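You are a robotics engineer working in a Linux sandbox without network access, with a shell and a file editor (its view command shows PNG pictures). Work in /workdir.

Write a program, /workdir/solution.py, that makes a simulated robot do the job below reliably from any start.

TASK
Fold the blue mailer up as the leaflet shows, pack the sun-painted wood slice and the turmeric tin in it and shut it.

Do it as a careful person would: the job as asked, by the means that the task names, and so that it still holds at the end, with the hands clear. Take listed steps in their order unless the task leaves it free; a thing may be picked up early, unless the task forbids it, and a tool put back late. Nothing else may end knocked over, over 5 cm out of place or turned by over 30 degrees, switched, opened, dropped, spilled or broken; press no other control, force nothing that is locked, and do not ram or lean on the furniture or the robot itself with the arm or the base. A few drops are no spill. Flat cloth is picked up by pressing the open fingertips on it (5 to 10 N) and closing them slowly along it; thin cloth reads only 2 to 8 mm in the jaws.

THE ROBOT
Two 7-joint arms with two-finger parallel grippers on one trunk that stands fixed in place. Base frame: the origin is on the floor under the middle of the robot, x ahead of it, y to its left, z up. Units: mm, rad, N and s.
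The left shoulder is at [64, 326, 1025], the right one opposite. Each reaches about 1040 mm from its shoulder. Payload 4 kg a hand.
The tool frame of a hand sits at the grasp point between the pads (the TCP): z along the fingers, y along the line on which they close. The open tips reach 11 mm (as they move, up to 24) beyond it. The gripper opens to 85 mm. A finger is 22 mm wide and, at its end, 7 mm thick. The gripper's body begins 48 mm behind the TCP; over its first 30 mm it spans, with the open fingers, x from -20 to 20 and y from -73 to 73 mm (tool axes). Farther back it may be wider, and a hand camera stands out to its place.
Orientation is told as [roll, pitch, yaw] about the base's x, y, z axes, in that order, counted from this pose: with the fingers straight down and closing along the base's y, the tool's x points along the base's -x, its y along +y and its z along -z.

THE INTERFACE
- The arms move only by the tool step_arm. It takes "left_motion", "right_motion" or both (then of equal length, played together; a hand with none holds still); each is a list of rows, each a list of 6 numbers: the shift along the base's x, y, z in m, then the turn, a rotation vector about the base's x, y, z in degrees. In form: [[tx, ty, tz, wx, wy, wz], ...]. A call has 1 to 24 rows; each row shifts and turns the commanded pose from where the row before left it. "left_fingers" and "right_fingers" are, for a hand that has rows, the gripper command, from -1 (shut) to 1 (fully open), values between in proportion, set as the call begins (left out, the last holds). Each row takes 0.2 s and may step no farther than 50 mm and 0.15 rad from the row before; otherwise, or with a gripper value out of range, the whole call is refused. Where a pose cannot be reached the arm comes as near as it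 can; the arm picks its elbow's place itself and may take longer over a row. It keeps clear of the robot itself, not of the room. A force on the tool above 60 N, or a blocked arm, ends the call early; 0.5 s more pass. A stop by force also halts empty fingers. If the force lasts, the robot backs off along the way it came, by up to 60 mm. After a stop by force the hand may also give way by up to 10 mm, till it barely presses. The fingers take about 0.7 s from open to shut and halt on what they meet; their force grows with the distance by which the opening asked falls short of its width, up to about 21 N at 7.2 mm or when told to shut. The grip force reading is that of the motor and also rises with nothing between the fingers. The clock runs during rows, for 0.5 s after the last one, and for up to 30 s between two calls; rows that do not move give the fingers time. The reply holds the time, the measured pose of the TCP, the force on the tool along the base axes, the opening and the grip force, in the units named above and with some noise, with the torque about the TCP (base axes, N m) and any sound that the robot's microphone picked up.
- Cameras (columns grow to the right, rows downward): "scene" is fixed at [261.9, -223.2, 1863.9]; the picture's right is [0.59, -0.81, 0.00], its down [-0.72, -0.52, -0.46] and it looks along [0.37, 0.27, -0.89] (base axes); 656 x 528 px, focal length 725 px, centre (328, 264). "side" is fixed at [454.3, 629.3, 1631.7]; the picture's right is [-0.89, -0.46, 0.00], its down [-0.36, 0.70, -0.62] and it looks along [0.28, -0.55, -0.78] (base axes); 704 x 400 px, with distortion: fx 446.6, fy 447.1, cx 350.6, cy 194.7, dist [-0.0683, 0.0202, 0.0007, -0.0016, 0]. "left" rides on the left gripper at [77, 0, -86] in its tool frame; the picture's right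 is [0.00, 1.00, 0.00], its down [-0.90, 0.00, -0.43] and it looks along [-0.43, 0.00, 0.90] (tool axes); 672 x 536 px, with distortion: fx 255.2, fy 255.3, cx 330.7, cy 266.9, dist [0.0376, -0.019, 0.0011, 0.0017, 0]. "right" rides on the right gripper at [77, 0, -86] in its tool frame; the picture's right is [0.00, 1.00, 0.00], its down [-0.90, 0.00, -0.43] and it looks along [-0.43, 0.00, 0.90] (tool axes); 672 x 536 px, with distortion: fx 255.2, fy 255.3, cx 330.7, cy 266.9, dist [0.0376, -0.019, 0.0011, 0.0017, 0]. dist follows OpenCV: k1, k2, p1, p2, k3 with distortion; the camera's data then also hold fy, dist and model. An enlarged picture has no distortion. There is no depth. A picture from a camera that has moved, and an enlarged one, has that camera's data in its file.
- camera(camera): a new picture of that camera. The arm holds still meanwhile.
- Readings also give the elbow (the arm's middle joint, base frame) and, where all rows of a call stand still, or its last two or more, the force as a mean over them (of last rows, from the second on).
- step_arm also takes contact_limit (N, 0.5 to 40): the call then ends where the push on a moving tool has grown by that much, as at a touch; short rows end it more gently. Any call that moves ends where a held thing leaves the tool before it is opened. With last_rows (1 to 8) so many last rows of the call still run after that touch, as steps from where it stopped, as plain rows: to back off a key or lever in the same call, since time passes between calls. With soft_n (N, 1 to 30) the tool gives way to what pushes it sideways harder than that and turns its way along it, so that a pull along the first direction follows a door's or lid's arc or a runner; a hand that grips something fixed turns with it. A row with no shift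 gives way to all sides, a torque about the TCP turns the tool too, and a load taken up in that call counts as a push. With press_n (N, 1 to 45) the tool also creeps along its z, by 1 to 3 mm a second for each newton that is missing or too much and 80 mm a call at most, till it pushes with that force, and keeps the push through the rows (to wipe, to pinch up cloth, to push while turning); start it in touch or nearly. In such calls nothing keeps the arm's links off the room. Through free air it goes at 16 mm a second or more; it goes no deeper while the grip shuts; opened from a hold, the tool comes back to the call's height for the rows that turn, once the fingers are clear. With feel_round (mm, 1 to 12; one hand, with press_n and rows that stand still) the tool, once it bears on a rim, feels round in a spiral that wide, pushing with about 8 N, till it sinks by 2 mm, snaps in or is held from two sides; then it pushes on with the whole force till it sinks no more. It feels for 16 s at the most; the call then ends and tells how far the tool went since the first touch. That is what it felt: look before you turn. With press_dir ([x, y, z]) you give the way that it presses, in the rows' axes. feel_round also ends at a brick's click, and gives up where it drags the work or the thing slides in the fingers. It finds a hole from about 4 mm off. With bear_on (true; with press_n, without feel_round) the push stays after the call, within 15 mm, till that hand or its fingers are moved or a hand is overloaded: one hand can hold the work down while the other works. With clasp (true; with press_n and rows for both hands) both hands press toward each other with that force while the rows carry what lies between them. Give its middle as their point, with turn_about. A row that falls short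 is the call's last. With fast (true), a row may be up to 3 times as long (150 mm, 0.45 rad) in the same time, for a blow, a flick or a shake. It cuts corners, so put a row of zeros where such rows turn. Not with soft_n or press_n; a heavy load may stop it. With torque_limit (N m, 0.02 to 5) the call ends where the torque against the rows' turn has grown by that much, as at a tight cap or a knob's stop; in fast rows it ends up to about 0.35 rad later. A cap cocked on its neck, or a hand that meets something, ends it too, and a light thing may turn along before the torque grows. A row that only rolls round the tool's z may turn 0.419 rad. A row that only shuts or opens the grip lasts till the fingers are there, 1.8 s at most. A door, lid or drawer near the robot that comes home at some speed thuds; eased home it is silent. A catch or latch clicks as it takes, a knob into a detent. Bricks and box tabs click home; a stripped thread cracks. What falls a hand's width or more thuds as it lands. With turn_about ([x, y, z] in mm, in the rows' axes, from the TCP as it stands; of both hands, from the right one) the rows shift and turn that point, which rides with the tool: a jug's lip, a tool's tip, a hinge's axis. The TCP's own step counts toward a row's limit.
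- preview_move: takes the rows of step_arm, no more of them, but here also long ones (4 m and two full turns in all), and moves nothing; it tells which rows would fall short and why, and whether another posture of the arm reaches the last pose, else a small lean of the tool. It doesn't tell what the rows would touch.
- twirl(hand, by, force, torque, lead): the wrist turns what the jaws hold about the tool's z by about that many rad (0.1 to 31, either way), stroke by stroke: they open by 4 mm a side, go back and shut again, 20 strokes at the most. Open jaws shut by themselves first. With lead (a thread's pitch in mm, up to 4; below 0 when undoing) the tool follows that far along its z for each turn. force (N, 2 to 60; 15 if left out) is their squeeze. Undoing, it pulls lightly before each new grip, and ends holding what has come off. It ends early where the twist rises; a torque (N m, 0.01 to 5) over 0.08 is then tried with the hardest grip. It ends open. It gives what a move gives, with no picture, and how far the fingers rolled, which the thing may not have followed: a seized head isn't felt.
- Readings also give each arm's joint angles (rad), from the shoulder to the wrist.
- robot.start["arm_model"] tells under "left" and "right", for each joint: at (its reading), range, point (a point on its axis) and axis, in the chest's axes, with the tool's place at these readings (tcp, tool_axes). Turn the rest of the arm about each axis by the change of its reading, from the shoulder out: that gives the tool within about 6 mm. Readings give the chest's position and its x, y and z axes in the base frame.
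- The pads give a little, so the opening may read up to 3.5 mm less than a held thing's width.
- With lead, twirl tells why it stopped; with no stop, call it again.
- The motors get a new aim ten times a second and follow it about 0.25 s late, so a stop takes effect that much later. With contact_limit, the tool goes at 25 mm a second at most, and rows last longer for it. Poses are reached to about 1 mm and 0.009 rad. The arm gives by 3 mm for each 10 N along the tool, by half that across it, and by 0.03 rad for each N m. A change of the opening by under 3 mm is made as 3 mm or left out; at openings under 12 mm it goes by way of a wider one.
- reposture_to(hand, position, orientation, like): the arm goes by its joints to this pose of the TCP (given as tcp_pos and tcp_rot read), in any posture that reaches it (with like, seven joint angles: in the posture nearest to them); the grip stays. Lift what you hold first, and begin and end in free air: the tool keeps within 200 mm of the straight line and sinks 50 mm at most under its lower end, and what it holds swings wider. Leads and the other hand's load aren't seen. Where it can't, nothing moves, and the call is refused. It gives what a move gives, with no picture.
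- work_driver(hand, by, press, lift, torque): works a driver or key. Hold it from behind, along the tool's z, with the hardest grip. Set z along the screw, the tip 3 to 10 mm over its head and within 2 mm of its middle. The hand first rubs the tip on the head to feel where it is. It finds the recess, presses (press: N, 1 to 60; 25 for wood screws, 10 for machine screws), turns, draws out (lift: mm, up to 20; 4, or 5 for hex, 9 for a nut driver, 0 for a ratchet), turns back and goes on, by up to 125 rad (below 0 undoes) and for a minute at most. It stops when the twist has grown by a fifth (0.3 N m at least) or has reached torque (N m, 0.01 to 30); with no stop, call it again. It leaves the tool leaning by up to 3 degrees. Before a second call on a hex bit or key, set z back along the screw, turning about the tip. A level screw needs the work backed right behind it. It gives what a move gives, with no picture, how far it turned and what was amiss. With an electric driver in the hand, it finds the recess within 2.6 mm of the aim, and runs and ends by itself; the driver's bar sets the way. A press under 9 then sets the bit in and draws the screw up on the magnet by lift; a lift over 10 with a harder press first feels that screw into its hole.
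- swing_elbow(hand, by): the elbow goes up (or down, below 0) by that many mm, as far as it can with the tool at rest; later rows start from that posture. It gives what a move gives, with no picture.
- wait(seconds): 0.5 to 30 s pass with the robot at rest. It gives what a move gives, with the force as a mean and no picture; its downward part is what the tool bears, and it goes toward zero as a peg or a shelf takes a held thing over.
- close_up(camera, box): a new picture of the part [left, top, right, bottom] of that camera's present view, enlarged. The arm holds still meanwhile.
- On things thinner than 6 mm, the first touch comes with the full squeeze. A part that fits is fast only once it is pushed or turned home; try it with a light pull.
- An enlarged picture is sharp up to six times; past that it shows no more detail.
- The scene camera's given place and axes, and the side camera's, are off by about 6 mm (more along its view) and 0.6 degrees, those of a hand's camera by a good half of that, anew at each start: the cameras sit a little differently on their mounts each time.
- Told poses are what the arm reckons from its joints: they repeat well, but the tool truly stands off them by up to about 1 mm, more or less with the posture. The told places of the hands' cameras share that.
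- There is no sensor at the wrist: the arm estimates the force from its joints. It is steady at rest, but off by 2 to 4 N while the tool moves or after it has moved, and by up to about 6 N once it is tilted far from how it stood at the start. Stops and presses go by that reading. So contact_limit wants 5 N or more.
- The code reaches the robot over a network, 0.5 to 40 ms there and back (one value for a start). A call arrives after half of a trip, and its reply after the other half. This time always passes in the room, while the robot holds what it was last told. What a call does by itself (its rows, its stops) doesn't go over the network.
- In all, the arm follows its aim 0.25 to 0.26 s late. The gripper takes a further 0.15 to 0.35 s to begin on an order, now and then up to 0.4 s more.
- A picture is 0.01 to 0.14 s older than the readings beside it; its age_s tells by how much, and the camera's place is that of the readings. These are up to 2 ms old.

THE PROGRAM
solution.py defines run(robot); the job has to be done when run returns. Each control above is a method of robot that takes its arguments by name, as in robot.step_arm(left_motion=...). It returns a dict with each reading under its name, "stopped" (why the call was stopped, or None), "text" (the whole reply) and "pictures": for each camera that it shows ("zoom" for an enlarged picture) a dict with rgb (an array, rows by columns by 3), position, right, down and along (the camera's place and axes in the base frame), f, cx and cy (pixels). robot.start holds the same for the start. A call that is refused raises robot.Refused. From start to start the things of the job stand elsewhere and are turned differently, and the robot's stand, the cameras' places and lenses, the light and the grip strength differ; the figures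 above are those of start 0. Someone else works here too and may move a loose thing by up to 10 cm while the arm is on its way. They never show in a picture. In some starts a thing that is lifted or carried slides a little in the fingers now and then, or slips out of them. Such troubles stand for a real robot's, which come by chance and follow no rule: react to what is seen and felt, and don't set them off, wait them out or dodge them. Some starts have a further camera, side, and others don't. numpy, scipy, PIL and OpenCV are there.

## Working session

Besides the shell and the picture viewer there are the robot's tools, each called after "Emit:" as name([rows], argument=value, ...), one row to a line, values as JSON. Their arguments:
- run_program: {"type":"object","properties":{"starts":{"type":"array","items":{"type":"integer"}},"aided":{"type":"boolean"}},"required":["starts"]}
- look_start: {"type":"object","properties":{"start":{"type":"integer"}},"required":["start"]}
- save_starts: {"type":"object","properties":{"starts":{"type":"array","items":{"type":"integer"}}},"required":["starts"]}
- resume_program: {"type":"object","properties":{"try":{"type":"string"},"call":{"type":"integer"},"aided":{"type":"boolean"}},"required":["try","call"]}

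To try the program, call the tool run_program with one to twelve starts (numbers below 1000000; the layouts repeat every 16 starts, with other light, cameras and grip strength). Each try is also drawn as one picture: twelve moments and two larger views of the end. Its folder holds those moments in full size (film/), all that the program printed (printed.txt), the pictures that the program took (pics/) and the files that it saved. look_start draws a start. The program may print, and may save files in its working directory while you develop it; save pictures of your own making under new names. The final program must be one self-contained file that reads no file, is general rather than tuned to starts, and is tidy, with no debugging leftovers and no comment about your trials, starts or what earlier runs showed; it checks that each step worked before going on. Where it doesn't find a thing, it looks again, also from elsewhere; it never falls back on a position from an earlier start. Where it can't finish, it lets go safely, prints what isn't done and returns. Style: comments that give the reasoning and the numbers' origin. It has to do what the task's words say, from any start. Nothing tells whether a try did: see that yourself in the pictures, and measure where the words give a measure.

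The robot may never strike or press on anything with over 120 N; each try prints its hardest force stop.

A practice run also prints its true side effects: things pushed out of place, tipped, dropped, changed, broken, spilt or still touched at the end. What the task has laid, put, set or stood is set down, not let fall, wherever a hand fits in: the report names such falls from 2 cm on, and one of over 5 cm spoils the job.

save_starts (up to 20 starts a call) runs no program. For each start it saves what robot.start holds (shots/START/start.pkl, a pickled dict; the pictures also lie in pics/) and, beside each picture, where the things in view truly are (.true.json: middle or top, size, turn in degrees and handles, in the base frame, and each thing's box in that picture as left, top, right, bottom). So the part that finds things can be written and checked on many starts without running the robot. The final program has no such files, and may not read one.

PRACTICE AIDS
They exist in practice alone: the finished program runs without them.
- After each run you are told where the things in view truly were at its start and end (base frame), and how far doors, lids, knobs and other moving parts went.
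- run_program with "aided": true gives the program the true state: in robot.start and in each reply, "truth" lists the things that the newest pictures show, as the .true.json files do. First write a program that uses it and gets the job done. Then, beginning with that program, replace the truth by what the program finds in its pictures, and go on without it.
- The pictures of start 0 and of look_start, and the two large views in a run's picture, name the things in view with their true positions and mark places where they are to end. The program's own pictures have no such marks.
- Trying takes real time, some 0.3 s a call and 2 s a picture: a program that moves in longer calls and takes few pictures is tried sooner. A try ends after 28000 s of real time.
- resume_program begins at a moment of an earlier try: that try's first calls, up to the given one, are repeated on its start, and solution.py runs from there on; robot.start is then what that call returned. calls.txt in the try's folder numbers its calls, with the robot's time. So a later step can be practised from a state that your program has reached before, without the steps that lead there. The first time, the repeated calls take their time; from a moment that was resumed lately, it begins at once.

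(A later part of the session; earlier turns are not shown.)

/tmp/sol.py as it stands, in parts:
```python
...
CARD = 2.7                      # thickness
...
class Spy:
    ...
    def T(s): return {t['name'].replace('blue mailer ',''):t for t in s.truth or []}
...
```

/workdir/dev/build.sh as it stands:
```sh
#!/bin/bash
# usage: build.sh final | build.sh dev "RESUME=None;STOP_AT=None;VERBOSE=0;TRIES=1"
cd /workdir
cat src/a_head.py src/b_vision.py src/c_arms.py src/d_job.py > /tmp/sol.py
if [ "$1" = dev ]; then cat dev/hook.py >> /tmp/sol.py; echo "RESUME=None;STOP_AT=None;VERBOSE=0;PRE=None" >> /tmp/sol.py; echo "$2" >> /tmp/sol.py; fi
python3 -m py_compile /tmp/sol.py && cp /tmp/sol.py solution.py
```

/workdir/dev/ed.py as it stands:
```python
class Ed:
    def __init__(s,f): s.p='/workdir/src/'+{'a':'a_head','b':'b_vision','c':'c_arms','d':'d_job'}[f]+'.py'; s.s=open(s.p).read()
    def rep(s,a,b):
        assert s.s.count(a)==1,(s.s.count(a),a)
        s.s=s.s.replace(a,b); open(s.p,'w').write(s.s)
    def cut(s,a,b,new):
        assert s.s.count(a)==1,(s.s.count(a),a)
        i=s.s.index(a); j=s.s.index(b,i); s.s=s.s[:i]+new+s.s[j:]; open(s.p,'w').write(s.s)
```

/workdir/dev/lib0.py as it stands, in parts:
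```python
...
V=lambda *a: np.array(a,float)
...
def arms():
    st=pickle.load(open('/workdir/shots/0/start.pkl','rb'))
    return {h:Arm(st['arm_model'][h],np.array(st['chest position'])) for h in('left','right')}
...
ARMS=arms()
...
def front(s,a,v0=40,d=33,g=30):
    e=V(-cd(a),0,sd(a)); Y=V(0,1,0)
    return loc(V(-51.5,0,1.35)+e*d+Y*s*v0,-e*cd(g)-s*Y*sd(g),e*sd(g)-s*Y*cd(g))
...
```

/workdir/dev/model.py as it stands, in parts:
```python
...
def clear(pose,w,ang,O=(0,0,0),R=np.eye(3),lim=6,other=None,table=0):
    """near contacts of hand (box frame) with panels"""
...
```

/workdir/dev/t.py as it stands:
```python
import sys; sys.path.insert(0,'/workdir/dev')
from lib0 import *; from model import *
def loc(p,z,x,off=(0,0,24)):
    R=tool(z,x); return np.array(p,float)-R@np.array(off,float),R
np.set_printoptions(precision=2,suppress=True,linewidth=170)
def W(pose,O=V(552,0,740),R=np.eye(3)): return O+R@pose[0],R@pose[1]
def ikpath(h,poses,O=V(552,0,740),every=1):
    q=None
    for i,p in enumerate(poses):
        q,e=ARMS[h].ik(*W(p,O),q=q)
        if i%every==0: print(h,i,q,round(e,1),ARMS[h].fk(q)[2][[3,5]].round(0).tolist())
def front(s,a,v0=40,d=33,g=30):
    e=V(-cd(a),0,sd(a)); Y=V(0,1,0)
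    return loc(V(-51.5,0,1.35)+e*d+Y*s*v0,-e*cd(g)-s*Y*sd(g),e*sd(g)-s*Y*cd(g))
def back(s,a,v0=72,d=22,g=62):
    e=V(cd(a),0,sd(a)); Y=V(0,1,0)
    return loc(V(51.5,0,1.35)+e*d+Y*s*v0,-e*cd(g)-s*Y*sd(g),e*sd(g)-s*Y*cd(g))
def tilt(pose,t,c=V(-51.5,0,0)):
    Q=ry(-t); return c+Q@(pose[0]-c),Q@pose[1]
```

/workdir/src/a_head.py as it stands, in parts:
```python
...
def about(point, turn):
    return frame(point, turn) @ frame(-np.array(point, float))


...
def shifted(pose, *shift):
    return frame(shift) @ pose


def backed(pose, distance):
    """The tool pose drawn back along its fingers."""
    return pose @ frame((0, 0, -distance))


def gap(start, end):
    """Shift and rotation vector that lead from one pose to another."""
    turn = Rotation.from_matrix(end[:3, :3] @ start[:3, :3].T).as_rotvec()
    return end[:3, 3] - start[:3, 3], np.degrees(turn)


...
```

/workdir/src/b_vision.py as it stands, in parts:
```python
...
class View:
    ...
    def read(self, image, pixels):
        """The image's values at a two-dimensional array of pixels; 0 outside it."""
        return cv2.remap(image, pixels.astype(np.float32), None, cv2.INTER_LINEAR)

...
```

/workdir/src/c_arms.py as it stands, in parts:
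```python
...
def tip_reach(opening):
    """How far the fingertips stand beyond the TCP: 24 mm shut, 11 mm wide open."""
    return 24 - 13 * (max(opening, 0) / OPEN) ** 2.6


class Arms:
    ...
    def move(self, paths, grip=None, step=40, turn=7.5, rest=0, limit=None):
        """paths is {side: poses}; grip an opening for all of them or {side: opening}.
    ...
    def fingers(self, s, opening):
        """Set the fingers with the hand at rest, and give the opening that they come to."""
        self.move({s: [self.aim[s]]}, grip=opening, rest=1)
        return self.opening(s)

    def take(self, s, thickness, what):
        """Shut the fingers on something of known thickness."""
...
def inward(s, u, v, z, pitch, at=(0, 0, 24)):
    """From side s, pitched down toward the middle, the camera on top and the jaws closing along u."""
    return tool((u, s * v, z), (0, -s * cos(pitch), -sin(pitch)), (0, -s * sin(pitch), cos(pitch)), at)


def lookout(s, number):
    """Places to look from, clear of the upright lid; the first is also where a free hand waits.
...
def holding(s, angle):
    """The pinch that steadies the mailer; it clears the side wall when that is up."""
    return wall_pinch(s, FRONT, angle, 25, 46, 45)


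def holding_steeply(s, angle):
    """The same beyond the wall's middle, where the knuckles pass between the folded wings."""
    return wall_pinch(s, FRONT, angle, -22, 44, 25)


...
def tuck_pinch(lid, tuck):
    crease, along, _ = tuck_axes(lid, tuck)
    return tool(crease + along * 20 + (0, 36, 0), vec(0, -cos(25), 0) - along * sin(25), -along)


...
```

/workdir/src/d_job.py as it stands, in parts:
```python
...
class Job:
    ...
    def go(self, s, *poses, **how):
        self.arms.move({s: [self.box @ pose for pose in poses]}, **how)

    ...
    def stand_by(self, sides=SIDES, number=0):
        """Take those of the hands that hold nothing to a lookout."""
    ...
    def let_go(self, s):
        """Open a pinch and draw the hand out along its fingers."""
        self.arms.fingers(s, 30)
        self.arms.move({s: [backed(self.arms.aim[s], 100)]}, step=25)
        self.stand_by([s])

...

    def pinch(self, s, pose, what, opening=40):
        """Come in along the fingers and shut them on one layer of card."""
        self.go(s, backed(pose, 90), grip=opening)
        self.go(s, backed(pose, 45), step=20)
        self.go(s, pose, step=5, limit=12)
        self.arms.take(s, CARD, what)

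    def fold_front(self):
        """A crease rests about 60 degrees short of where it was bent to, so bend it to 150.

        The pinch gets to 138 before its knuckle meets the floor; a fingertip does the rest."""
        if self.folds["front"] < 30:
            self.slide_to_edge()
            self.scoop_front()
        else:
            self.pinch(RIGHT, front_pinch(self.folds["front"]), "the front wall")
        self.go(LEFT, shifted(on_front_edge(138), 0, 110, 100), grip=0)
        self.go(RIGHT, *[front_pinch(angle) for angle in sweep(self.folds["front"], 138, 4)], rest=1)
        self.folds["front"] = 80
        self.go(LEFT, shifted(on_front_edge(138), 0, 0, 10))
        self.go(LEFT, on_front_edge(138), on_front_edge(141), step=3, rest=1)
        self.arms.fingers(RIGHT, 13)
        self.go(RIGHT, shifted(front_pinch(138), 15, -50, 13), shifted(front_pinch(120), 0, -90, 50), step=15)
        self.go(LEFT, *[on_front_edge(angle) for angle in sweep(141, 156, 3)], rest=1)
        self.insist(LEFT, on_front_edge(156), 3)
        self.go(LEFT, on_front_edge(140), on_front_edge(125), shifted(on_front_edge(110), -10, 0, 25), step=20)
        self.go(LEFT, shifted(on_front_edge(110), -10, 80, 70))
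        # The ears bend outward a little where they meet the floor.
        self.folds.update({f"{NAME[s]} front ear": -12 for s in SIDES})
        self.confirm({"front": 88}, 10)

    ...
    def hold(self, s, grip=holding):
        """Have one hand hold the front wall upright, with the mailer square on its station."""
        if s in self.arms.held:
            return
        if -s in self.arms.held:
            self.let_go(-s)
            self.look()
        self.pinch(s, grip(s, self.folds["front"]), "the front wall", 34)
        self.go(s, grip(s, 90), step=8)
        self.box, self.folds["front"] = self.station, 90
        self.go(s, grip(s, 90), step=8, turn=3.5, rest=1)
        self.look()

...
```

```bash
cd /workdir; cat > dev/cl.py <<'E'
exec(open('/workdir/dev/t.py').read())
import types
G=types.ModuleType('G'); exec(open('/workdir/src/a_head.py').read()+open('/workdir/src/c_arms.py').read(),G.__dict__)
def PR(T): return T[:3,3],T[:3,:3]
BOX=dict.fromkeys('front back fearL bearL outerL topL innerL fearR bearR outerR topR innerR'.split(),90)
def ik(h,poses,O=V(582,0,740)):
    q=None
    for p in poses:
        q,e=ARMS[h].ik(*W(PR(p),O),q=q); print(h,q,round(e,1))
E
cat > /tmp/f.py <<'E'
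exec(open('/workdir/dev/cl.py').read())
A={**BOX,'tuck':57,'wingL':95}
H=G.holding_steeply(1,90)
for b,w in ((90,34),(45,34),(20,34),(0,34),(0,3)): print(b,w,clear(PR(G.backed(H,b)),w,A,lim=12))
for wr in (60,90,130,172): print(wr,clear(PR(H),3,{**A,'wingR':wr,'lid':8 if wr<100 else 0},lim=12))
def at(inside,past,o=0): return G.inward(-1,51.5-inside,71-past,112,10,(0,0,G.tip_reach(o)))
for a in ((25,-26,0),(27,-16,0),(24,-10,36),(3,-8,48),(3,15,48),(2,28,48),(2,28,7),(12,28,24)): print(a,clear(PR(at(*a)),a[2],{**A,'wingR':172},lim=5,other=(PR(H),3)))
ik('left',[G.lookout(1,0),G.backed(H,90),H])
L=G.lookout(1,0)
print([clear(PR(G.shifted(G.about(L[:3,3],G.gap(L,G.backed(H,90))[1]*f)@L,*G.gap(L,G.backed(H,90))[0]*f)),w,A,lim=15) for f in (.2,.4,.6,.8) for w in (85,34)])
ik('left',[G.lookout(1,0)]+[G.shifted(G.backed(G.tuck_pinch(0,a),90),0,70,0) for a in (90,45,0)])
print([clear(PR(G.shifted(G.backed(G.tuck_pinch(0,a),90),0,70,0)),85,BOX,lim=25) for a in (90,45,0)])
E
python3 /tmp/f.py
```

```text
90 34 tuck/cou-:2.1
45 34 tuck/dri-:-0.8 tuck/cou-:0.9
20 34 
0 34 tuck/wrist:10.7
0 3 front/pad+:0.1 front/pad-:0.2 tuck/wrist:10.7
60 front/pad+:0.1 front/pad-:0.2 tuck/body:2.3 tuck/wrist:3.2
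90 front/pad+:0.1 front/pad-:0.2 tuck/body:2.3 tuck/wrist:3.2
130 front/pad+:0.1 front/pad-:0.2 tuck/wrist:10.7
172 front/pad+:0.1 front/pad-:0.2 tuck/wrist:10.7
(25, -26, 0) other fol-/cam:85
(27, -16, 0) other fol-/cam:80
(24, -10, 36) other fol-/cam:70
(3, -8, 48) other pad-/knu-:75
(3, 15, 48) other pad-/cou-:55
(2, 28, 48) other pad-/cou-:44
(2, 28, 7) lid/pad+:0.1 lid/pad-:4.2 wingR/pad-:0.0 wingR/pad+:0.1 other pad-/cou-:53
(12, 28, 24) lid/pad+:-1.4 lid/fol+:4.6 wingR/pad+:-1.4 wingR/fol+:4.6 other pad-/cou-:44
left [-0.58  0.86 -0.78  1.47 -0.06  0.98  1.61] 0.0
left [ 0.01  0.73 -0.57  1.57 -0.04  0.74  1.18] 0.0
left [ 0.11  0.88 -0.52  1.58 -0.01  0.56  1.15] 0.0
['', '', '', '', '', '', 'tuck/spr-:3.4 tuck/knu-:3.7 wingL/pad-:1.0 wingL/fol-:4.5', 'tuck/knu-:7.5 tuck/cou-:8.9 wingL/fol-:10.9']
left [-0.58  0.86 -0.78  1.47 -0.06  0.98  1.61] 0.0
left [-1.16  1.8  -1.34  1.91 -0.05  0.36  0.37] 0.0
left [-1.02  1.32 -1.29  1.78 -0.14  0.53 -0.61] 0.0
left [-0.7   1.18 -1.03  1.22 -0.23  1.16 -1.4 ] 0.0
['', '', '']
```

```bash
cd /workdir; python3 - <<'E'
exec(open('/workdir/dev/ed.py').read())
e=Ed('d')
e.cut('    def pinch(self, s, pose','    def fold_front','''    def pinch(self, s, pose, what, opening=40, clear=45, ahead=0):
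        """Come in along the fingers, the last `clear` mm by feel, and shut them on one layer of card.

        The way begins `ahead` mm further to the front."""
        self.go(s, shifted(backed(pose, 90), -ahead, 0, 0), grip=opening)
        self.go(s, shifted(backed(pose, clear), -ahead / 2, 0, 0), backed(pose, clear), step=20)
        self.go(s, pose, step=5, limit=12)
        self.arms.take(s, CARD, what)

''')
e.rep('''"the front wall", 34)
        self.go(s, grip(s, 90), step=8)''','''"the front wall", 30, 33, 60)
        self.go(s, grip(s, 90), step=8)''')
e.cut('''        """Open a pinch and draw the hand out''','''        self.stand_by([s])''','''        """Open a pinch on the front wall and leave it by the front, clear of the lid's flaps."""
        self.arms.fingers(s, 26)
        off = backed(self.arms.aim[s], 33)
        self.arms.move({s: [off, shifted(off, -30, 0, 0), shifted(backed(off, 57), -60, 0, 0)]}, step=20)
''')
E
cat > /tmp/f.py <<'E'
exec(open('/workdir/dev/cl.py').read())
A={**BOX,'tuck':57,'wingL':95,'wingR':90}
L=G.lookout(1,0)
def line(a,b,ws,A,lim=12):
    sh,tu=G.gap(a,b)
    for f in (.2,.4,.6,.8,1): print(f,[clear(PR(G.shifted(G.about(a[:3,3],tu*f)@a,*sh*f)),w,A,lim=lim) for w in ws])
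for H,A in ((G.holding_steeply(1,90),A),(G.holding(1,90),{**BOX,'tuck':57})):
    p=[L,G.shifted(G.backed(H,90),-60,0,0),G.shifted(G.backed(H,33),-30,0,0),G.backed(H,33),H]
    line(p[0],p[1],(85,30),A)
    for a,b in zip(p[1:],p[2:]): line(a,b,(30,),A,8)
    ik('left',p)
E
python3 /tmp/f.py | grep -v "\[''\]" | grep -v "\['', ''\]"
```

```text
left [-0.58  0.86 -0.78  1.47 -0.06  0.98  1.61] 0.0
left [-0.02  0.64 -0.64  1.77 -0.04  0.62  1.13] 0.0
left [ 0.07  0.78 -0.56  1.69 -0.01  0.56  1.13] 0.0
left [ 0.08  0.82 -0.54  1.58 -0.02  0.63  1.16] 0.0
left [ 0.11  0.88 -0.52  1.58 -0.01  0.56  1.15] 0.0
1 ['front/fol-:6.0 front/pad-:7.6']
0.2 ['front/pad-:2.5 front/fol-:5.8']
0.4 ['front/pad-:1.5 front/fol-:6.4']
0.6 ['front/pad-:2.8']
0.8 ['topL/spr-:6.2 innerL/spr-:6.2']
1 ['topL/spr-:6.0 innerL/spr-:6.0']
left [-0.58  0.86 -0.78  1.47 -0.06  0.98  1.61] 0.0
left [-0.63  0.96 -1.04  1.95  0.    0.46  1.47] 0.0
left [-0.47  1.05 -0.95  1.85  0.02  0.4   1.46] 0.0
left [-0.45  1.07 -0.93  1.75  0.    0.48  1.48] 0.0
left [-0.38  1.12 -0.91  1.74  0.02  0.41  1.47] 0.0
```

```bash
cd /workdir; sed -i 's/"the front wall", 30, 33, 60)/"the front wall", 30, 38, 60)/; s/off = backed(self.arms.aim\[s\], 33)/off = backed(self.arms.aim[s], 38)/; s/backed(off, 57)/backed(off, 52)/' src/d_job.py; sed -i 's/H,33/H,38/g' /tmp/f.py; python3 /tmp/f.py | grep -v "\[''\]" | grep -v "\['', ''\]" | grep -v ^left; dev/build.sh dev "TRIES=3"
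```

```text
1 ['tuck/dri-:4.7 tuck/cou-:7.3']
0.2 ['front/pad-:5.6']
0.4 ['front/pad-:5.1']
0.6 ['front/pad-:5.8']
0.8 ['topL/spr-:6.5 innerL/spr-:6.5']
1 ['topL/spr-:6.0 innerL/spr-:6.0']
```

Emit:
run_program(starts=[6,7,8,9,10,11], aided=true)

```text
start 6: the program ran to its end; ended at 540 s after 334 calls; force stops 0; side effects: none; picture: runs/038_start6/film.png
truly, at the start (base frame, mm): blue mailer middle [621.0, -43.0, 741.0], turned -122.0 degrees; sun-painted wood slice middle [729.0, 349.0, 748.0], turned -64.0 degrees; blue mailer inside top [624.0, -45.0, 743.0], turned -122.0 degrees; turmeric tin middle [686.0, -303.0, 748.0], turned -109.0 degrees; blue mailer right inner wall middle [527.0, -194.0, 741.0], turned to -0.0 degrees (shut 90.0, open 0.0); blue mailer right wall top middle [544.0, -167.0, 741.0], turned to -0.0 degrees (shut 90.0, open 0.0); blue mailer right outer wall middle [561.0, -139.0, 741.0], turned to -0.0 degrees (shut 90.0, open 0.0); blue mailer right front ear middle [499.0, -88.0, 741.0], turned to -0.0 degrees (shut 90.0, open 0.0); blue mailer right back ear middle [634.0, -172.0, 741.0], turned to 0.0 degrees (shut 90.0, open 0.0); blue mailer left front ear middle [607.0, 86.0, 741.0], turned to -0.0 degrees (shut 90.0, open 0.0); blue mailer front wall middle [552.0, 0.0, 741.0], turned to 0.0 degrees (shut 90.0, open 0.0); blue mailer right lid wing middle [708.0, -207.0, 741.0], turned to 0.0 degrees (shut 90.0, open 0.0); blue mailer back wall middle [690.0, -86.0, 741.0], turned to -0.0 degrees (shut 90.0, open 0.0); blue mailer left wall top middle [698.0, 81.0, 741.0], turned to -0.0 degrees (shut 90.0, open 0.0); blue mailer left outer wall middle [680.0, 53.0, 741.0], turned to -0.0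 degrees (shut 90.0, open 0.0); blue mailer left inner wall middle [715.0, 108.0, 741.0], turned to -0.0 degrees (shut 90.0, open 0.0)
truly, at the end (base frame, mm): blue mailer middle [581.0, 1.0, 741.0], turned -91.0 degrees; sun-painted wood slice middle [600.0, -27.0, 751.0], turned -102.0 degrees; blue mailer inside top [585.0, 1.0, 743.0], turned -91.0 degrees; turmeric tin middle [574.0, 30.0, 751.0], turned -78.0 degrees; blue mailer left wall top middle [581.0, 81.0, 800.0], turned to 92.6 degrees (shut 90.0, open 0.0); blue mailer right wall top middle [580.0, -79.0, 801.0], turned to 81.5 degrees (shut 90.0, open 0.0); blue mailer left outer wall middle [581.0, 85.0, 771.0], turned to 89.5 degrees (shut 90.0, open 0.0); blue mailer right outer wall middle [580.0, -82.0, 771.0], turned to 89.6 degrees (shut 90.0, open 0.0); blue mailer left lid wing middle [583.0, 73.0, 777.0], turned to 89.8 degrees (shut 90.0, open 0.0); blue mailer left inner wall middle [581.0, 78.0, 772.0], turned to 86.7 degrees (shut 90.0, open 0.0); blue mailer left front ear middle [552.0, 82.0, 770.0], turned to 89.4 degrees (shut 90.0, open 0.0); blue mailer left back ear middle [610.0, 81.0, 769.0], turned to 89.5 degrees (shut 90.0, open 0.0); blue mailer right inner wall middle [580.0, -75.0, 773.0], turned to 97.7 degrees (shut 90.0, open 0.0); blue mailer right back ear middle [608.0, -79.0, 769.0], turned to 89.5 degrees (shut 90.0, open 0.0); blue mailer right lid wing middle [581.0, -71.0, 777.0], turned to 90.6 degrees (shut 90.0, open 0.0); blue mailer right front ear middle [551.0, -79.0, 770.0], turned to 89.4 degrees (shut 90.0, open 0.0)
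truly, parts that move: blue mailer right inner wall turns from 90 (shut) to 0 (open) degrees: -0 at the start, -0 to 109.5 on the way, 97.7 at the end; blue mailer right wall top turns from 90 (shut) to 0 (open) degrees: -0 at the start, -0 to 91.8 on the way, 81.5 at the end; blue mailer right outer wall turns from 90 (shut) to 0 (open) degrees: -0 at the start, -0 to 90.5 on the way, 89.6 at the end; blue mailer right front ear turns from 90 (shut) to 0 (open) degrees: -0 at the start, -35.1 to 172 on the way, 89.4 at the end; blue mailer right back ear turns from 90 (shut) to 0 (open) degrees: 0 at the start, -30.3 to 172 on the way, 89.5 at the end; blue mailer left front ear turns from 90 (shut) to 0 (open) degrees: -0 at the start, -35.1 to 172 on the way, 89.4 at the end; blue mailer front wall turns from 90 (shut) to 0 (open) degrees: 0 at the start, 0 to 151.1 on the way, 89.3 at the end; blue mailer right lid wing turns from 90 (shut) to 0 (open) degrees: 0 at the start, 0 to 172 on the way, 90.6 at the end
The mailer is folded, packed and shut.

start 7: the program ran to its end; ended at 545 s after 335 calls; force stops 0; side effects: none; picture: runs/038_start7/film.png
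truly, at the start (base frame, mm): blue mailer middle [625.0, -59.0, 741.0], turned -59.0 degrees; sun-painted wood slice middle [594.0, 312.0, 748.0], turned -82.0 degrees; blue mailer inside top [628.0, -57.0, 743.0], turned -59.0 degrees; turmeric tin middle [730.0, -310.0, 748.0], turned -91.0 degrees; blue mailer left inner wall middle [533.0, 93.0, 741.0], turned to -0.0 degrees (shut 90.0, open 0.0); blue mailer left wall top middle [550.0, 66.0, 741.0], turned to -0.0 degrees (shut 90.0, open 0.0); blue mailer left outer wall middle [567.0, 38.0, 741.0], turned to -0.0 degrees (shut 90.0, open 0.0); blue mailer right front ear middle [609.0, -188.0, 741.0], turned to -0.0 degrees (shut 90.0, open 0.0); blue mailer left back ear middle [640.0, 69.0, 741.0], turned to 0.0 degrees (shut 90.0, open 0.0); blue mailer front wall middle [556.0, -101.0, 741.0], turned to 0.0 degrees (shut 90.0, open 0.0); blue mailer left front ear middle [504.0, -12.0, 741.0], turned to -0.0 degrees (shut 90.0, open 0.0); blue mailer left lid wing middle [714.0, 103.0, 741.0], turned to 0.0 degrees (shut 90.0, open 0.0); blue mailer right outer wall middle [683.0, -156.0, 741.0], turned to -0.0 degrees (shut 90.0, open 0.0); blue mailer right wall top middle [700.0, -184.0, 741.0], turned to -0.0 degrees (shut 90.0, open 0.0); blue mailer right inner wall middle [716.0, -212.0, 741.0], turned to -0.0 degrees (shut 90.0, open 0.0); blue mailer back wall middle [694.0, -18.0, 741.0], turned to -0.0 degrees (shut 90.0, open 0.0)
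truly, at the end (base frame, mm): blue mailer middle [578.0, 2.0, 741.0], turned -90.0 degrees; sun-painted wood slice middle [600.0, -27.0, 751.0], turned -116.0 degrees; turmeric tin middle [569.0, 33.0, 751.0], turned -56.0 degrees; blue mailer left wall top middle [578.0, 82.0, 800.0], turned to 92.0 degrees (shut 90.0, open 0.0); blue mailer right wall top middle [579.0, -79.0, 801.0], turned to 85.0 degrees (shut 90.0, open 0.0); blue mailer left outer wall middle [578.0, 85.0, 771.0], turned to 89.5 degrees (shut 90.0, open 0.0); blue mailer right outer wall middle [579.0, -82.0, 771.0], turned to 89.5 degrees (shut 90.0, open 0.0); blue mailer left inner wall middle [578.0, 78.0, 772.0], turned to 87.3 degrees (shut 90.0, open 0.0); blue mailer left lid wing middle [580.0, 74.0, 777.0], turned to 90.2 degrees (shut 90.0, open 0.0); blue mailer left back ear middle [607.0, 82.0, 769.0], turned to 89.5 degrees (shut 90.0, open 0.0); blue mailer left front ear middle [549.0, 82.0, 770.0], turned to 89.4 degrees (shut 90.0, open 0.0); blue mailer right inner wall middle [579.0, -75.0, 772.0], turned to 94.3 degrees (shut 90.0, open 0.0); blue mailer right back ear middle [607.0, -78.0, 769.0], turned to 89.5 degrees (shut 90.0, open 0.0); blue mailer right lid wing middle [580.0, -70.0, 777.0], turned to 91.1 degrees (shut 90.0, open 0.0); blue mailer lid middle [579.0, 2.0, 798.0], turned to 91.5 degrees (shut 90.0, open 0.0); blue mailer back wall middle [629.0, 2.0, 771.0], turned to 91.2 degrees (shut 90.0, open 0.0)
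truly, parts that move: blue mailer left inner wall turns from 90 (shut) to 0 (open) degrees: -0 at the start, -0.1 to 109.1 on the way, 87.3 at the end; blue mailer left wall top turns from 90 (shut) to 0 (open) degrees: -0 at the start, -0.1 to 99.4 on the way, 92 at the end; blue mailer left outer wall turns from 90 (shut) to 0 (open) degrees: -0 at the start, -0.1 to 90.5 on the way, 89.5 at the end; blue mailer right front ear turns from 90 (shut) to 0 (open) degrees: -0 at the start, -34.6 to 172 on the way, 89.4 at the end; blue mailer left back ear turns from 90 (shut) to 0 (open) degrees: 0 at the start, -34.5 to 172 on the way, 89.5 at the end; blue mailer front wall turns from 90 (shut) to 0 (open) degrees: 0 at the start, 0 to 151.2 on the way, 89.2 at the end; blue mailer left front ear turns from 90 (shut) to 0 (open) degrees: -0 at the start, -34.6 to 172 on the way, 89.4 at the end; blue mailer left lid wing turns from 90 (shut) to 0 (open) degrees: 0 at the start, 0 to 172 on the way, 90.2 at the end
The mailer is folded, packed and shut.

start 8: the program ran to its end; ended at 573 s after 339 calls; force stops 0; side effects: none; picture: runs/038_start8/film.png
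truly, at the start (base frame, mm): blue mailer middle [614.0, -28.0, 741.0], turned -95.0 degrees; sun-painted wood slice middle [663.0, 227.0, 748.0], turned -118.0 degrees; blue mailer inside top [618.0, -29.0, 743.0], turned -95.0 degrees; turmeric tin middle [732.0, -265.0, 748.0], turned -103.0 degrees; blue mailer left inner wall middle [630.0, 149.0, 741.0], turned to -0.0 degrees (shut 90.0, open 0.0); blue mailer left wall top middle [627.0, 117.0, 741.0], turned to -0.0 degrees (shut 90.0, open 0.0); blue mailer left front ear middle [544.0, 81.0, 741.0], turned to -0.0 degrees (shut 90.0, open 0.0); blue mailer left outer wall middle [624.0, 84.0, 741.0], turned to -0.0 degrees (shut 90.0, open 0.0); blue mailer left back ear middle [703.0, 67.0, 741.0], turned to 0.0 degrees (shut 90.0, open 0.0); blue mailer front wall middle [534.0, -21.0, 741.0], turned to 0.0 degrees (shut 90.0, open 0.0); blue mailer left lid wing middle [783.0, 50.0, 741.0], turned to 0.0 degrees (shut 90.0, open 0.0); blue mailer back wall middle [695.0, -36.0, 741.0], turned to -0.0 degrees (shut 90.0, open 0.0)
truly, at the end (base frame, mm): blue mailer middle [580.0, 2.0, 741.0], turned -90.0 degrees; sun-painted wood slice middle [599.0, -28.0, 751.0], turned -146.0 degrees; blue mailer inside top [584.0, 2.0, 743.0], turned -90.0 degrees; turmeric tin middle [572.0, 33.0, 751.0], turned -75.0 degrees; blue mailer left wall top middle [580.0, 82.0, 800.0], turned to 93.0 degrees (shut 90.0, open 0.0); blue mailer right wall top middle [580.0, -78.0, 801.0], turned to 83.7 degrees (shut 90.0, open 0.0); blue mailer left outer wall middle [580.0, 86.0, 771.0], turned to 89.5 degrees (shut 90.0, open 0.0); blue mailer right outer wall middle [580.0, -81.0, 771.0], turned to 89.6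 degrees (shut 90.0, open 0.0); blue mailer left lid wing middle [581.0, 74.0, 777.0], turned to 90.1 degrees (shut 90.0, open 0.0); blue mailer left inner wall middle [580.0, 78.0, 771.0], turned to 86.3 degrees (shut 90.0, open 0.0); blue mailer left back ear middle [608.0, 82.0, 769.0], turned to 89.5 degrees (shut 90.0, open 0.0); blue mailer left front ear middle [550.0, 82.0, 770.0], turned to 89.4 degrees (shut 90.0, open 0.0); blue mailer right inner wall middle [580.0, -74.0, 773.0], turned to 95.5 degrees (shut 90.0, open 0.0); blue mailer right lid wing middle [581.0, -70.0, 777.0], turned to 90.6 degrees (shut 90.0, open 0.0); blue mailer right back ear middle [608.0, -78.0, 769.0], turned to 89.5 degrees (shut 90.0, open 0.0); blue mailer right front ear middle [550.0, -78.0, 770.0], turned to 89.4 degrees (shut 90.0, open 0.0)
truly, parts that move: blue mailer left inner wall turns from 90 (shut) to 0 (open) degrees: -0 at the start, -0 to 109.2 on the way, 86.3 at the end; blue mailer left wall top turns from 90 (shut) to 0 (open) degrees: -0 at the start, -0.1 to 99.2 on the way, 93 at the end; blue mailer left front ear turns from 90 (shut) to 0 (open) degrees: -0 at the start, -34.8 to 172 on the way, 89.4 at the end; blue mailer left outer wall turns from 90 (shut) to 0 (open) degrees: -0 at the start, -0.8 to 90.5 on the way, 89.5 at the end; blue mailer left back ear turns from 90 (shut) to 0 (open) degrees: 0 at the start, -28.8 to 172 on the way, 89.5 at the end; blue mailer front wall turns from 90 (shut) to 0 (open) degrees: 0 at the start, 0 to 151.1 on the way, 89.2 at the end; blue mailer left lid wing turns from 90 (shut) to 0 (open) degrees: 0 at the start, 0 to 172 on the way, 90.1 at the end; blue mailer back wall turns from 90 (shut) to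 0 (open) degrees: -0 at the start, -1 to 149.5 on the way, 90.2 at the end
The mailer is folded, packed and shut.

start 9: the program ran to its end; ended at 613 s after 353 calls; force stops 0; side effects: none; picture: runs/038_start9/film.png
truly, at the start (base frame, mm): blue mailer middle [626.0, 8.0, 741.0], turned -55.0 degrees; sun-painted wood slice middle [612.0, 261.0, 748.0], turned -117.0 degrees; blue mailer inside top [629.0, 10.0, 743.0], turned -55.0 degrees; turmeric tin middle [776.0, -300.0, 748.0], turned -114.0 degrees; blue mailer left inner wall middle [525.0, 154.0, 741.0], turned to -0.0 degrees (shut 90.0, open 0.0); blue mailer left wall top middle [543.0, 128.0, 741.0], turned to -0.0 degrees (shut 90.0, open 0.0); blue mailer left outer wall middle [562.0, 101.0, 741.0], turned to -0.0 degrees (shut 90.0, open 0.0); blue mailer left back ear middle [633.0, 138.0, 741.0], turned to 0.0 degrees (shut 90.0, open 0.0); blue mailer left front ear middle [502.0, 47.0, 741.0], turned to -0.0 degrees (shut 90.0, open 0.0); blue mailer left lid wing middle [705.0, 177.0, 741.0], turned to 0.0 degrees (shut 90.0, open 0.0); blue mailer back wall middle [693.0, 55.0, 741.0], turned to -0.0 degrees (shut 90.0, open 0.0); blue mailer front wall middle [560.0, -38.0, 741.0], turned to 0.0 degrees (shut 90.0, open 0.0); blue mailer lid middle [758.0, 100.0, 741.0], turned to -0.0 degrees (shut 90.0, open 0.0); blue mailer tuck flap middle [820.0, 143.0, 741.0], turned to -0.0 degrees (shut 90.0, open 0.0); blue mailer right back ear middle [750.0, -30.0, 741.0], turned to 0.0 degrees (shut 90.0, open 0.0); blue mailer right outer wall middle [691.0, -85.0, 741.0], turned to -0.0 degrees (shut 90.0, open 0.0)
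truly, at the end (base frame, mm): blue mailer middle [578.0, 0.0, 741.0], turned -90.0 degrees; sun-painted wood slice middle [597.0, -30.0, 751.0], turned -145.0 degrees; blue mailer inside top [582.0, 0.0, 743.0], turned -90.0 degrees; turmeric tin middle [571.0, 30.0, 751.0], turned -80.0 degrees; blue mailer left wall top middle [579.0, 80.0, 800.0], turned to 94.1 degrees (shut 90.0, open 0.0); blue mailer right wall top middle [578.0, -81.0, 801.0], turned to 80.6 degrees (shut 90.0, open 0.0); blue mailer left outer wall middle [579.0, 83.0, 771.0], turned to 89.6 degrees (shut 90.0, open 0.0); blue mailer right outer wall middle [578.0, -84.0, 771.0], turned to 89.6 degrees (shut 90.0, open 0.0); blue mailer right inner wall middle [578.0, -77.0, 773.0], turned to 98.6 degrees (shut 90.0, open 0.0); blue mailer left inner wall middle [579.0, 76.0, 771.0], turned to 85.2 degrees (shut 90.0, open 0.0); blue mailer left front ear middle [549.0, 80.0, 770.0], turned to 89.4 degrees (shut 90.0, open 0.0); blue mailer right back ear middle [606.0, -81.0, 769.0], turned to 89.5 degrees (shut 90.0, open 0.0); blue mailer left lid wing middle [580.0, 71.0, 777.0], turned to 91.4 degrees (shut 90.0, open 0.0); blue mailer left back ear middle [607.0, 80.0, 769.0], turned to 89.5 degrees (shut 90.0, open 0.0); blue mailer right lid wing middle [579.0, -72.0, 777.0], turned to 90.9 degrees (shut 90.0, open 0.0); blue mailer right front ear middle [549.0, -80.0, 770.0], turned to 89.4 degrees (shut 90.0, open 0.0)
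truly, parts that move: blue mailer left inner wall turns from 90 (shut) to 0 (open) degrees: -0 at the start, -0.1 to 108.6 on the way, 85.2 at the end; blue mailer left wall top turns from 90 (shut) to 0 (open) degrees: -0 at the start, -0 to 99.4 on the way, 94.1 at the end; blue mailer left outer wall turns from 90 (shut) to 0 (open) degrees: -0 at the start, -0.7 to 90.5 on the way, 89.6 at the end; blue mailer left back ear turns from 90 (shut) to 0 (open) degrees: 0 at the start, -31.8 to 172 on the way, 89.5 at the end; blue mailer left front ear turns from 90 (shut) to 0 (open) degrees: -0 at the start, -36.7 to 172 on the way, 89.4 at the end; blue mailer left lid wing turns from 90 (shut) to 0 (open) degrees: 0 at the start, 0 to 172 on the way, 91.4 at the end; blue mailer back wall turns from 90 (shut) to 0 (open) degrees: -0 at the start, -1 to 150.5 on the way, 91.2 at the end; blue mailer front wall turns from 90 (shut) to 0 (open) degrees: 0 at the start, 0 to 151.7 on the way, 89.2 at the end
While folding the back wall: a pose is out of reach.
The left hand draws back no further: a pose is out of reach.
The mailer is folded, packed and shut.

start 10: the program ran to its end; ended at 536 s after 329 calls; force stops 0; side effects: none; picture: runs/038_start10/film.png
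truly, at the start (base frame, mm): blue mailer middle [598.0, 32.0, 741.0], turned -85.0 degrees; sun-painted wood slice middle [765.0, 315.0, 748.0], turned -95.0 degrees; blue mailer inside top [602.0, 32.0, 743.0], turned -85.0 degrees; turmeric tin middle [587.0, -247.0, 748.0], turned -102.0 degrees; blue mailer right front ear middle [527.0, -77.0, 741.0], turned to -0.0 degrees (shut 90.0, open 0.0); blue mailer right inner wall middle [612.0, -145.0, 741.0], turned to -0.0 degrees (shut 90.0, open 0.0); blue mailer right wall top middle [610.0, -113.0, 741.0], turned to -0.0 degrees (shut 90.0, open 0.0); blue mailer right outer wall middle [607.0, -81.0, 741.0], turned to -0.0 degrees (shut 90.0, open 0.0); blue mailer left front ear middle [510.0, 128.0, 741.0], turned to -0.0 degrees (shut 90.0, open 0.0); blue mailer left inner wall middle [583.0, 209.0, 741.0], turned to -0.0 degrees (shut 90.0, open 0.0); blue mailer left wall top middle [586.0, 177.0, 741.0], turned to -0.0 degrees (shut 90.0, open 0.0); blue mailer left outer wall middle [588.0, 145.0, 741.0], turned to -0.0 degrees (shut 90.0, open 0.0); blue mailer front wall middle [517.0, 25.0, 741.0], turned to 0.0 degrees (shut 90.0, open 0.0); blue mailer right back ear middle [686.0, -63.0, 741.0], turned to 0.0 degrees (shut 90.0, open 0.0); blue mailer left back ear middle [669.0, 141.0, 741.0], turned to 0.0 degrees (shut 90.0, open 0.0); blue mailer back wall middle [679.0, 39.0, 741.0], turned to -0.0 degrees (shut 90.0, open 0.0)
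truly, at the end (base frame, mm): blue mailer middle [581.0, 1.0, 741.0], turned -90.0 degrees; sun-painted wood slice middle [602.0, -29.0, 751.0], turned -128.0 degrees; blue mailer inside top [585.0, 1.0, 743.0], turned -90.0 degrees; turmeric tin middle [573.0, 31.0, 751.0], turned -79.0 degrees; blue mailer left wall top middle [581.0, 81.0, 800.0], turned to 92.3 degrees (shut 90.0, open 0.0); blue mailer right wall top middle [581.0, -80.0, 801.0], turned to 87.2 degrees (shut 90.0, open 0.0); blue mailer left outer wall middle [581.0, 84.0, 771.0], turned to 89.5 degrees (shut 90.0, open 0.0); blue mailer right outer wall middle [581.0, -83.0, 771.0], turned to 89.5 degrees (shut 90.0, open 0.0); blue mailer left inner wall middle [581.0, 77.0, 772.0], turned to 87.0 degrees (shut 90.0, open 0.0); blue mailer left lid wing middle [582.0, 73.0, 777.0], turned to 89.8 degrees (shut 90.0, open 0.0); blue mailer left front ear middle [552.0, 81.0, 770.0], turned to 89.4 degrees (shut 90.0, open 0.0); blue mailer left back ear middle [610.0, 81.0, 769.0], turned to 89.5 degrees (shut 90.0, open 0.0); blue mailer right inner wall middle [581.0, -76.0, 772.0], turned to 92.0 degrees (shut 90.0, open 0.0); blue mailer right lid wing middle [582.0, -71.0, 777.0], turned to 90.7 degrees (shut 90.0, open 0.0); blue mailer right back ear middle [609.0, -80.0, 769.0], turned to 89.5 degrees (shut 90.0, open 0.0); blue mailer right front ear middle [551.0, -79.0, 770.0], turned to 89.4 degrees (shut 90.0, open 0.0)
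truly, parts that move: blue mailer right front ear turns from 90 (shut) to 0 (open) degrees: -0 at the start, -36.2 to 172 on the way, 89.4 at the end; blue mailer right inner wall turns from 90 (shut) to 0 (open) degrees: -0 at the start, -0 to 108.8 on the way, 92 at the end; blue mailer right wall top turns from 90 (shut) to 0 (open) degrees: -0 at the start, -0 to 93.2 on the way, 87.2 at the end; blue mailer right outer wall turns from 90 (shut) to 0 (open) degrees: -0 at the start, -0 to 90.6 on the way, 89.5 at the end; blue mailer left front ear turns from 90 (shut) to 0 (open) degrees: -0 at the start, -36.2 to 172 on the way, 89.4 at the end; blue mailer left inner wall turns from 90 (shut) to 0 (open) degrees: -0 at the start, -0 to 109.8 on the way, 87 at the end; blue mailer left wall top turns from 90 (shut) to 0 (open) degrees: -0 at the start, -0.1 to 99.5 on the way, 92.3 at the end; blue mailer left outer wall turns from 90 (shut) to 0 (open) degrees: -0 at the start, -0.6 to 90.5 on the way, 89.5 at the end
The mailer is folded, packed and shut.

start 11: the program ran to its end; ended at 560 s after 341 calls; force stops 0; side effects: none; picture: runs/038_start11/film.png
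truly, at the start (base frame, mm): blue mailer middle [611.0, -18.0, 741.0], turned -104.0 degrees; sun-painted wood slice middle [755.0, 260.0, 748.0], turned -55.0 degrees; blue mailer inside top [615.0, -19.0, 743.0], turned -104.0 degrees; turmeric tin middle [724.0, -308.0, 748.0], turned -100.0 degrees; blue mailer left front ear middle [558.0, 100.0, 741.0], turned to -0.0 degrees (shut 90.0, open 0.0); blue mailer right inner wall middle [569.0, -191.0, 741.0], turned to -0.0 degrees (shut 90.0, open 0.0); blue mailer left inner wall middle [654.0, 154.0, 741.0], turned to -0.0 degrees (shut 90.0, open 0.0); blue mailer right wall top middle [576.0, -160.0, 741.0], turned to -0.0 degrees (shut 90.0, open 0.0); blue mailer left wall top middle [646.0, 123.0, 741.0], turned to -0.0 degrees (shut 90.0, open 0.0); blue mailer right front ear middle [510.0, -99.0, 741.0], turned to -0.0 degrees (shut 90.0, open 0.0); blue mailer left outer wall middle [638.0, 91.0, 741.0], turned to -0.0 degrees (shut 90.0, open 0.0); blue mailer right outer wall middle [584.0, -128.0, 741.0], turned to -0.0 degrees (shut 90.0, open 0.0); blue mailer front wall middle [533.0, 1.0, 741.0], turned to 0.0 degrees (shut 90.0, open 0.0); blue mailer right back ear middle [664.0, -137.0, 741.0], turned to 0.0 degrees (shut 90.0, open 0.0); blue mailer left back ear middle [713.0, 62.0, 741.0], turned to 0.0 degrees (shut 90.0, open 0.0); blue mailer right lid wing middle [745.0, -147.0, 741.0], turned to 0.0 degrees (shut 90.0, open 0.0)
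truly, at the end (base frame, mm): blue mailer middle [579.0, 0.0, 741.0], turned -90.0 degrees; sun-painted wood slice middle [598.0, -32.0, 751.0], turned -84.0 degrees; blue mailer inside top [583.0, 0.0, 743.0], turned -90.0 degrees; turmeric tin middle [570.0, 28.0, 751.0], turned -67.0 degrees; blue mailer left wall top middle [580.0, 80.0, 800.0], turned to 93.8 degrees (shut 90.0, open 0.0); blue mailer right wall top middle [579.0, -80.0, 801.0], turned to 85.2 degrees (shut 90.0, open 0.0); blue mailer left outer wall middle [580.0, 84.0, 771.0], turned to 89.5 degrees (shut 90.0, open 0.0); blue mailer right outer wall middle [579.0, -83.0, 771.0], turned to 89.5 degrees (shut 90.0, open 0.0); blue mailer left lid wing middle [581.0, 72.0, 777.0], turned to 90.4 degrees (shut 90.0, open 0.0); blue mailer right inner wall middle [579.0, -76.0, 772.0], turned to 94.1 degrees (shut 90.0, open 0.0); blue mailer left inner wall middle [580.0, 76.0, 771.0], turned to 85.5 degrees (shut 90.0, open 0.0); blue mailer left front ear middle [551.0, 80.0, 770.0], turned to 89.4 degrees (shut 90.0, open 0.0); blue mailer left back ear middle [608.0, 80.0, 769.0], turned to 89.5 degrees (shut 90.0, open 0.0); blue mailer right back ear middle [607.0, -80.0, 769.0], turned to 89.5 degrees (shut 90.0, open 0.0); blue mailer right lid wing middle [580.0, -71.0, 777.0], turned to 91.7 degrees (shut 90.0, open 0.0); blue mailer right front ear middle [549.0, -80.0, 770.0], turned to 89.4 degrees (shut 90.0, open 0.0)
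truly, parts that move: blue mailer left front ear turns from 90 (shut) to 0 (open) degrees: -0 at the start, -36.4 to 172 on the way, 89.4 at the end; blue mailer right inner wall turns from 90 (shut) to 0 (open) degrees: -0 at the start, -0 to 110.1 on the way, 94.1 at the end; blue mailer left inner wall turns from 90 (shut) to 0 (open) degrees: -0 at the start, -0 to 108.4 on the way, 85.5 at the end; blue mailer right wall top turns from 90 (shut) to 0 (open) degrees: -0 at the start, -0.1 to 97.3 on the way, 85.2 at the end; blue mailer left wall top turns from 90 (shut) to 0 (open) degrees: -0 at the start, -0 to 99.4 on the way, 93.8 at the end; blue mailer right front ear turns from 90 (shut) to 0 (open) degrees: -0 at the start, -36.4 to 172 on the way, 89.4 at the end; blue mailer left outer wall turns from 90 (shut) to 0 (open) degrees: -0 at the start, -1 to 90.5 on the way, 89.5 at the end; blue mailer right outer wall turns from 90 (shut) to 0 (open) degrees: -0 at the start, -0 to 90.5 on the way, 89.5 at the end
The mailer is folded, packed and shut.
```

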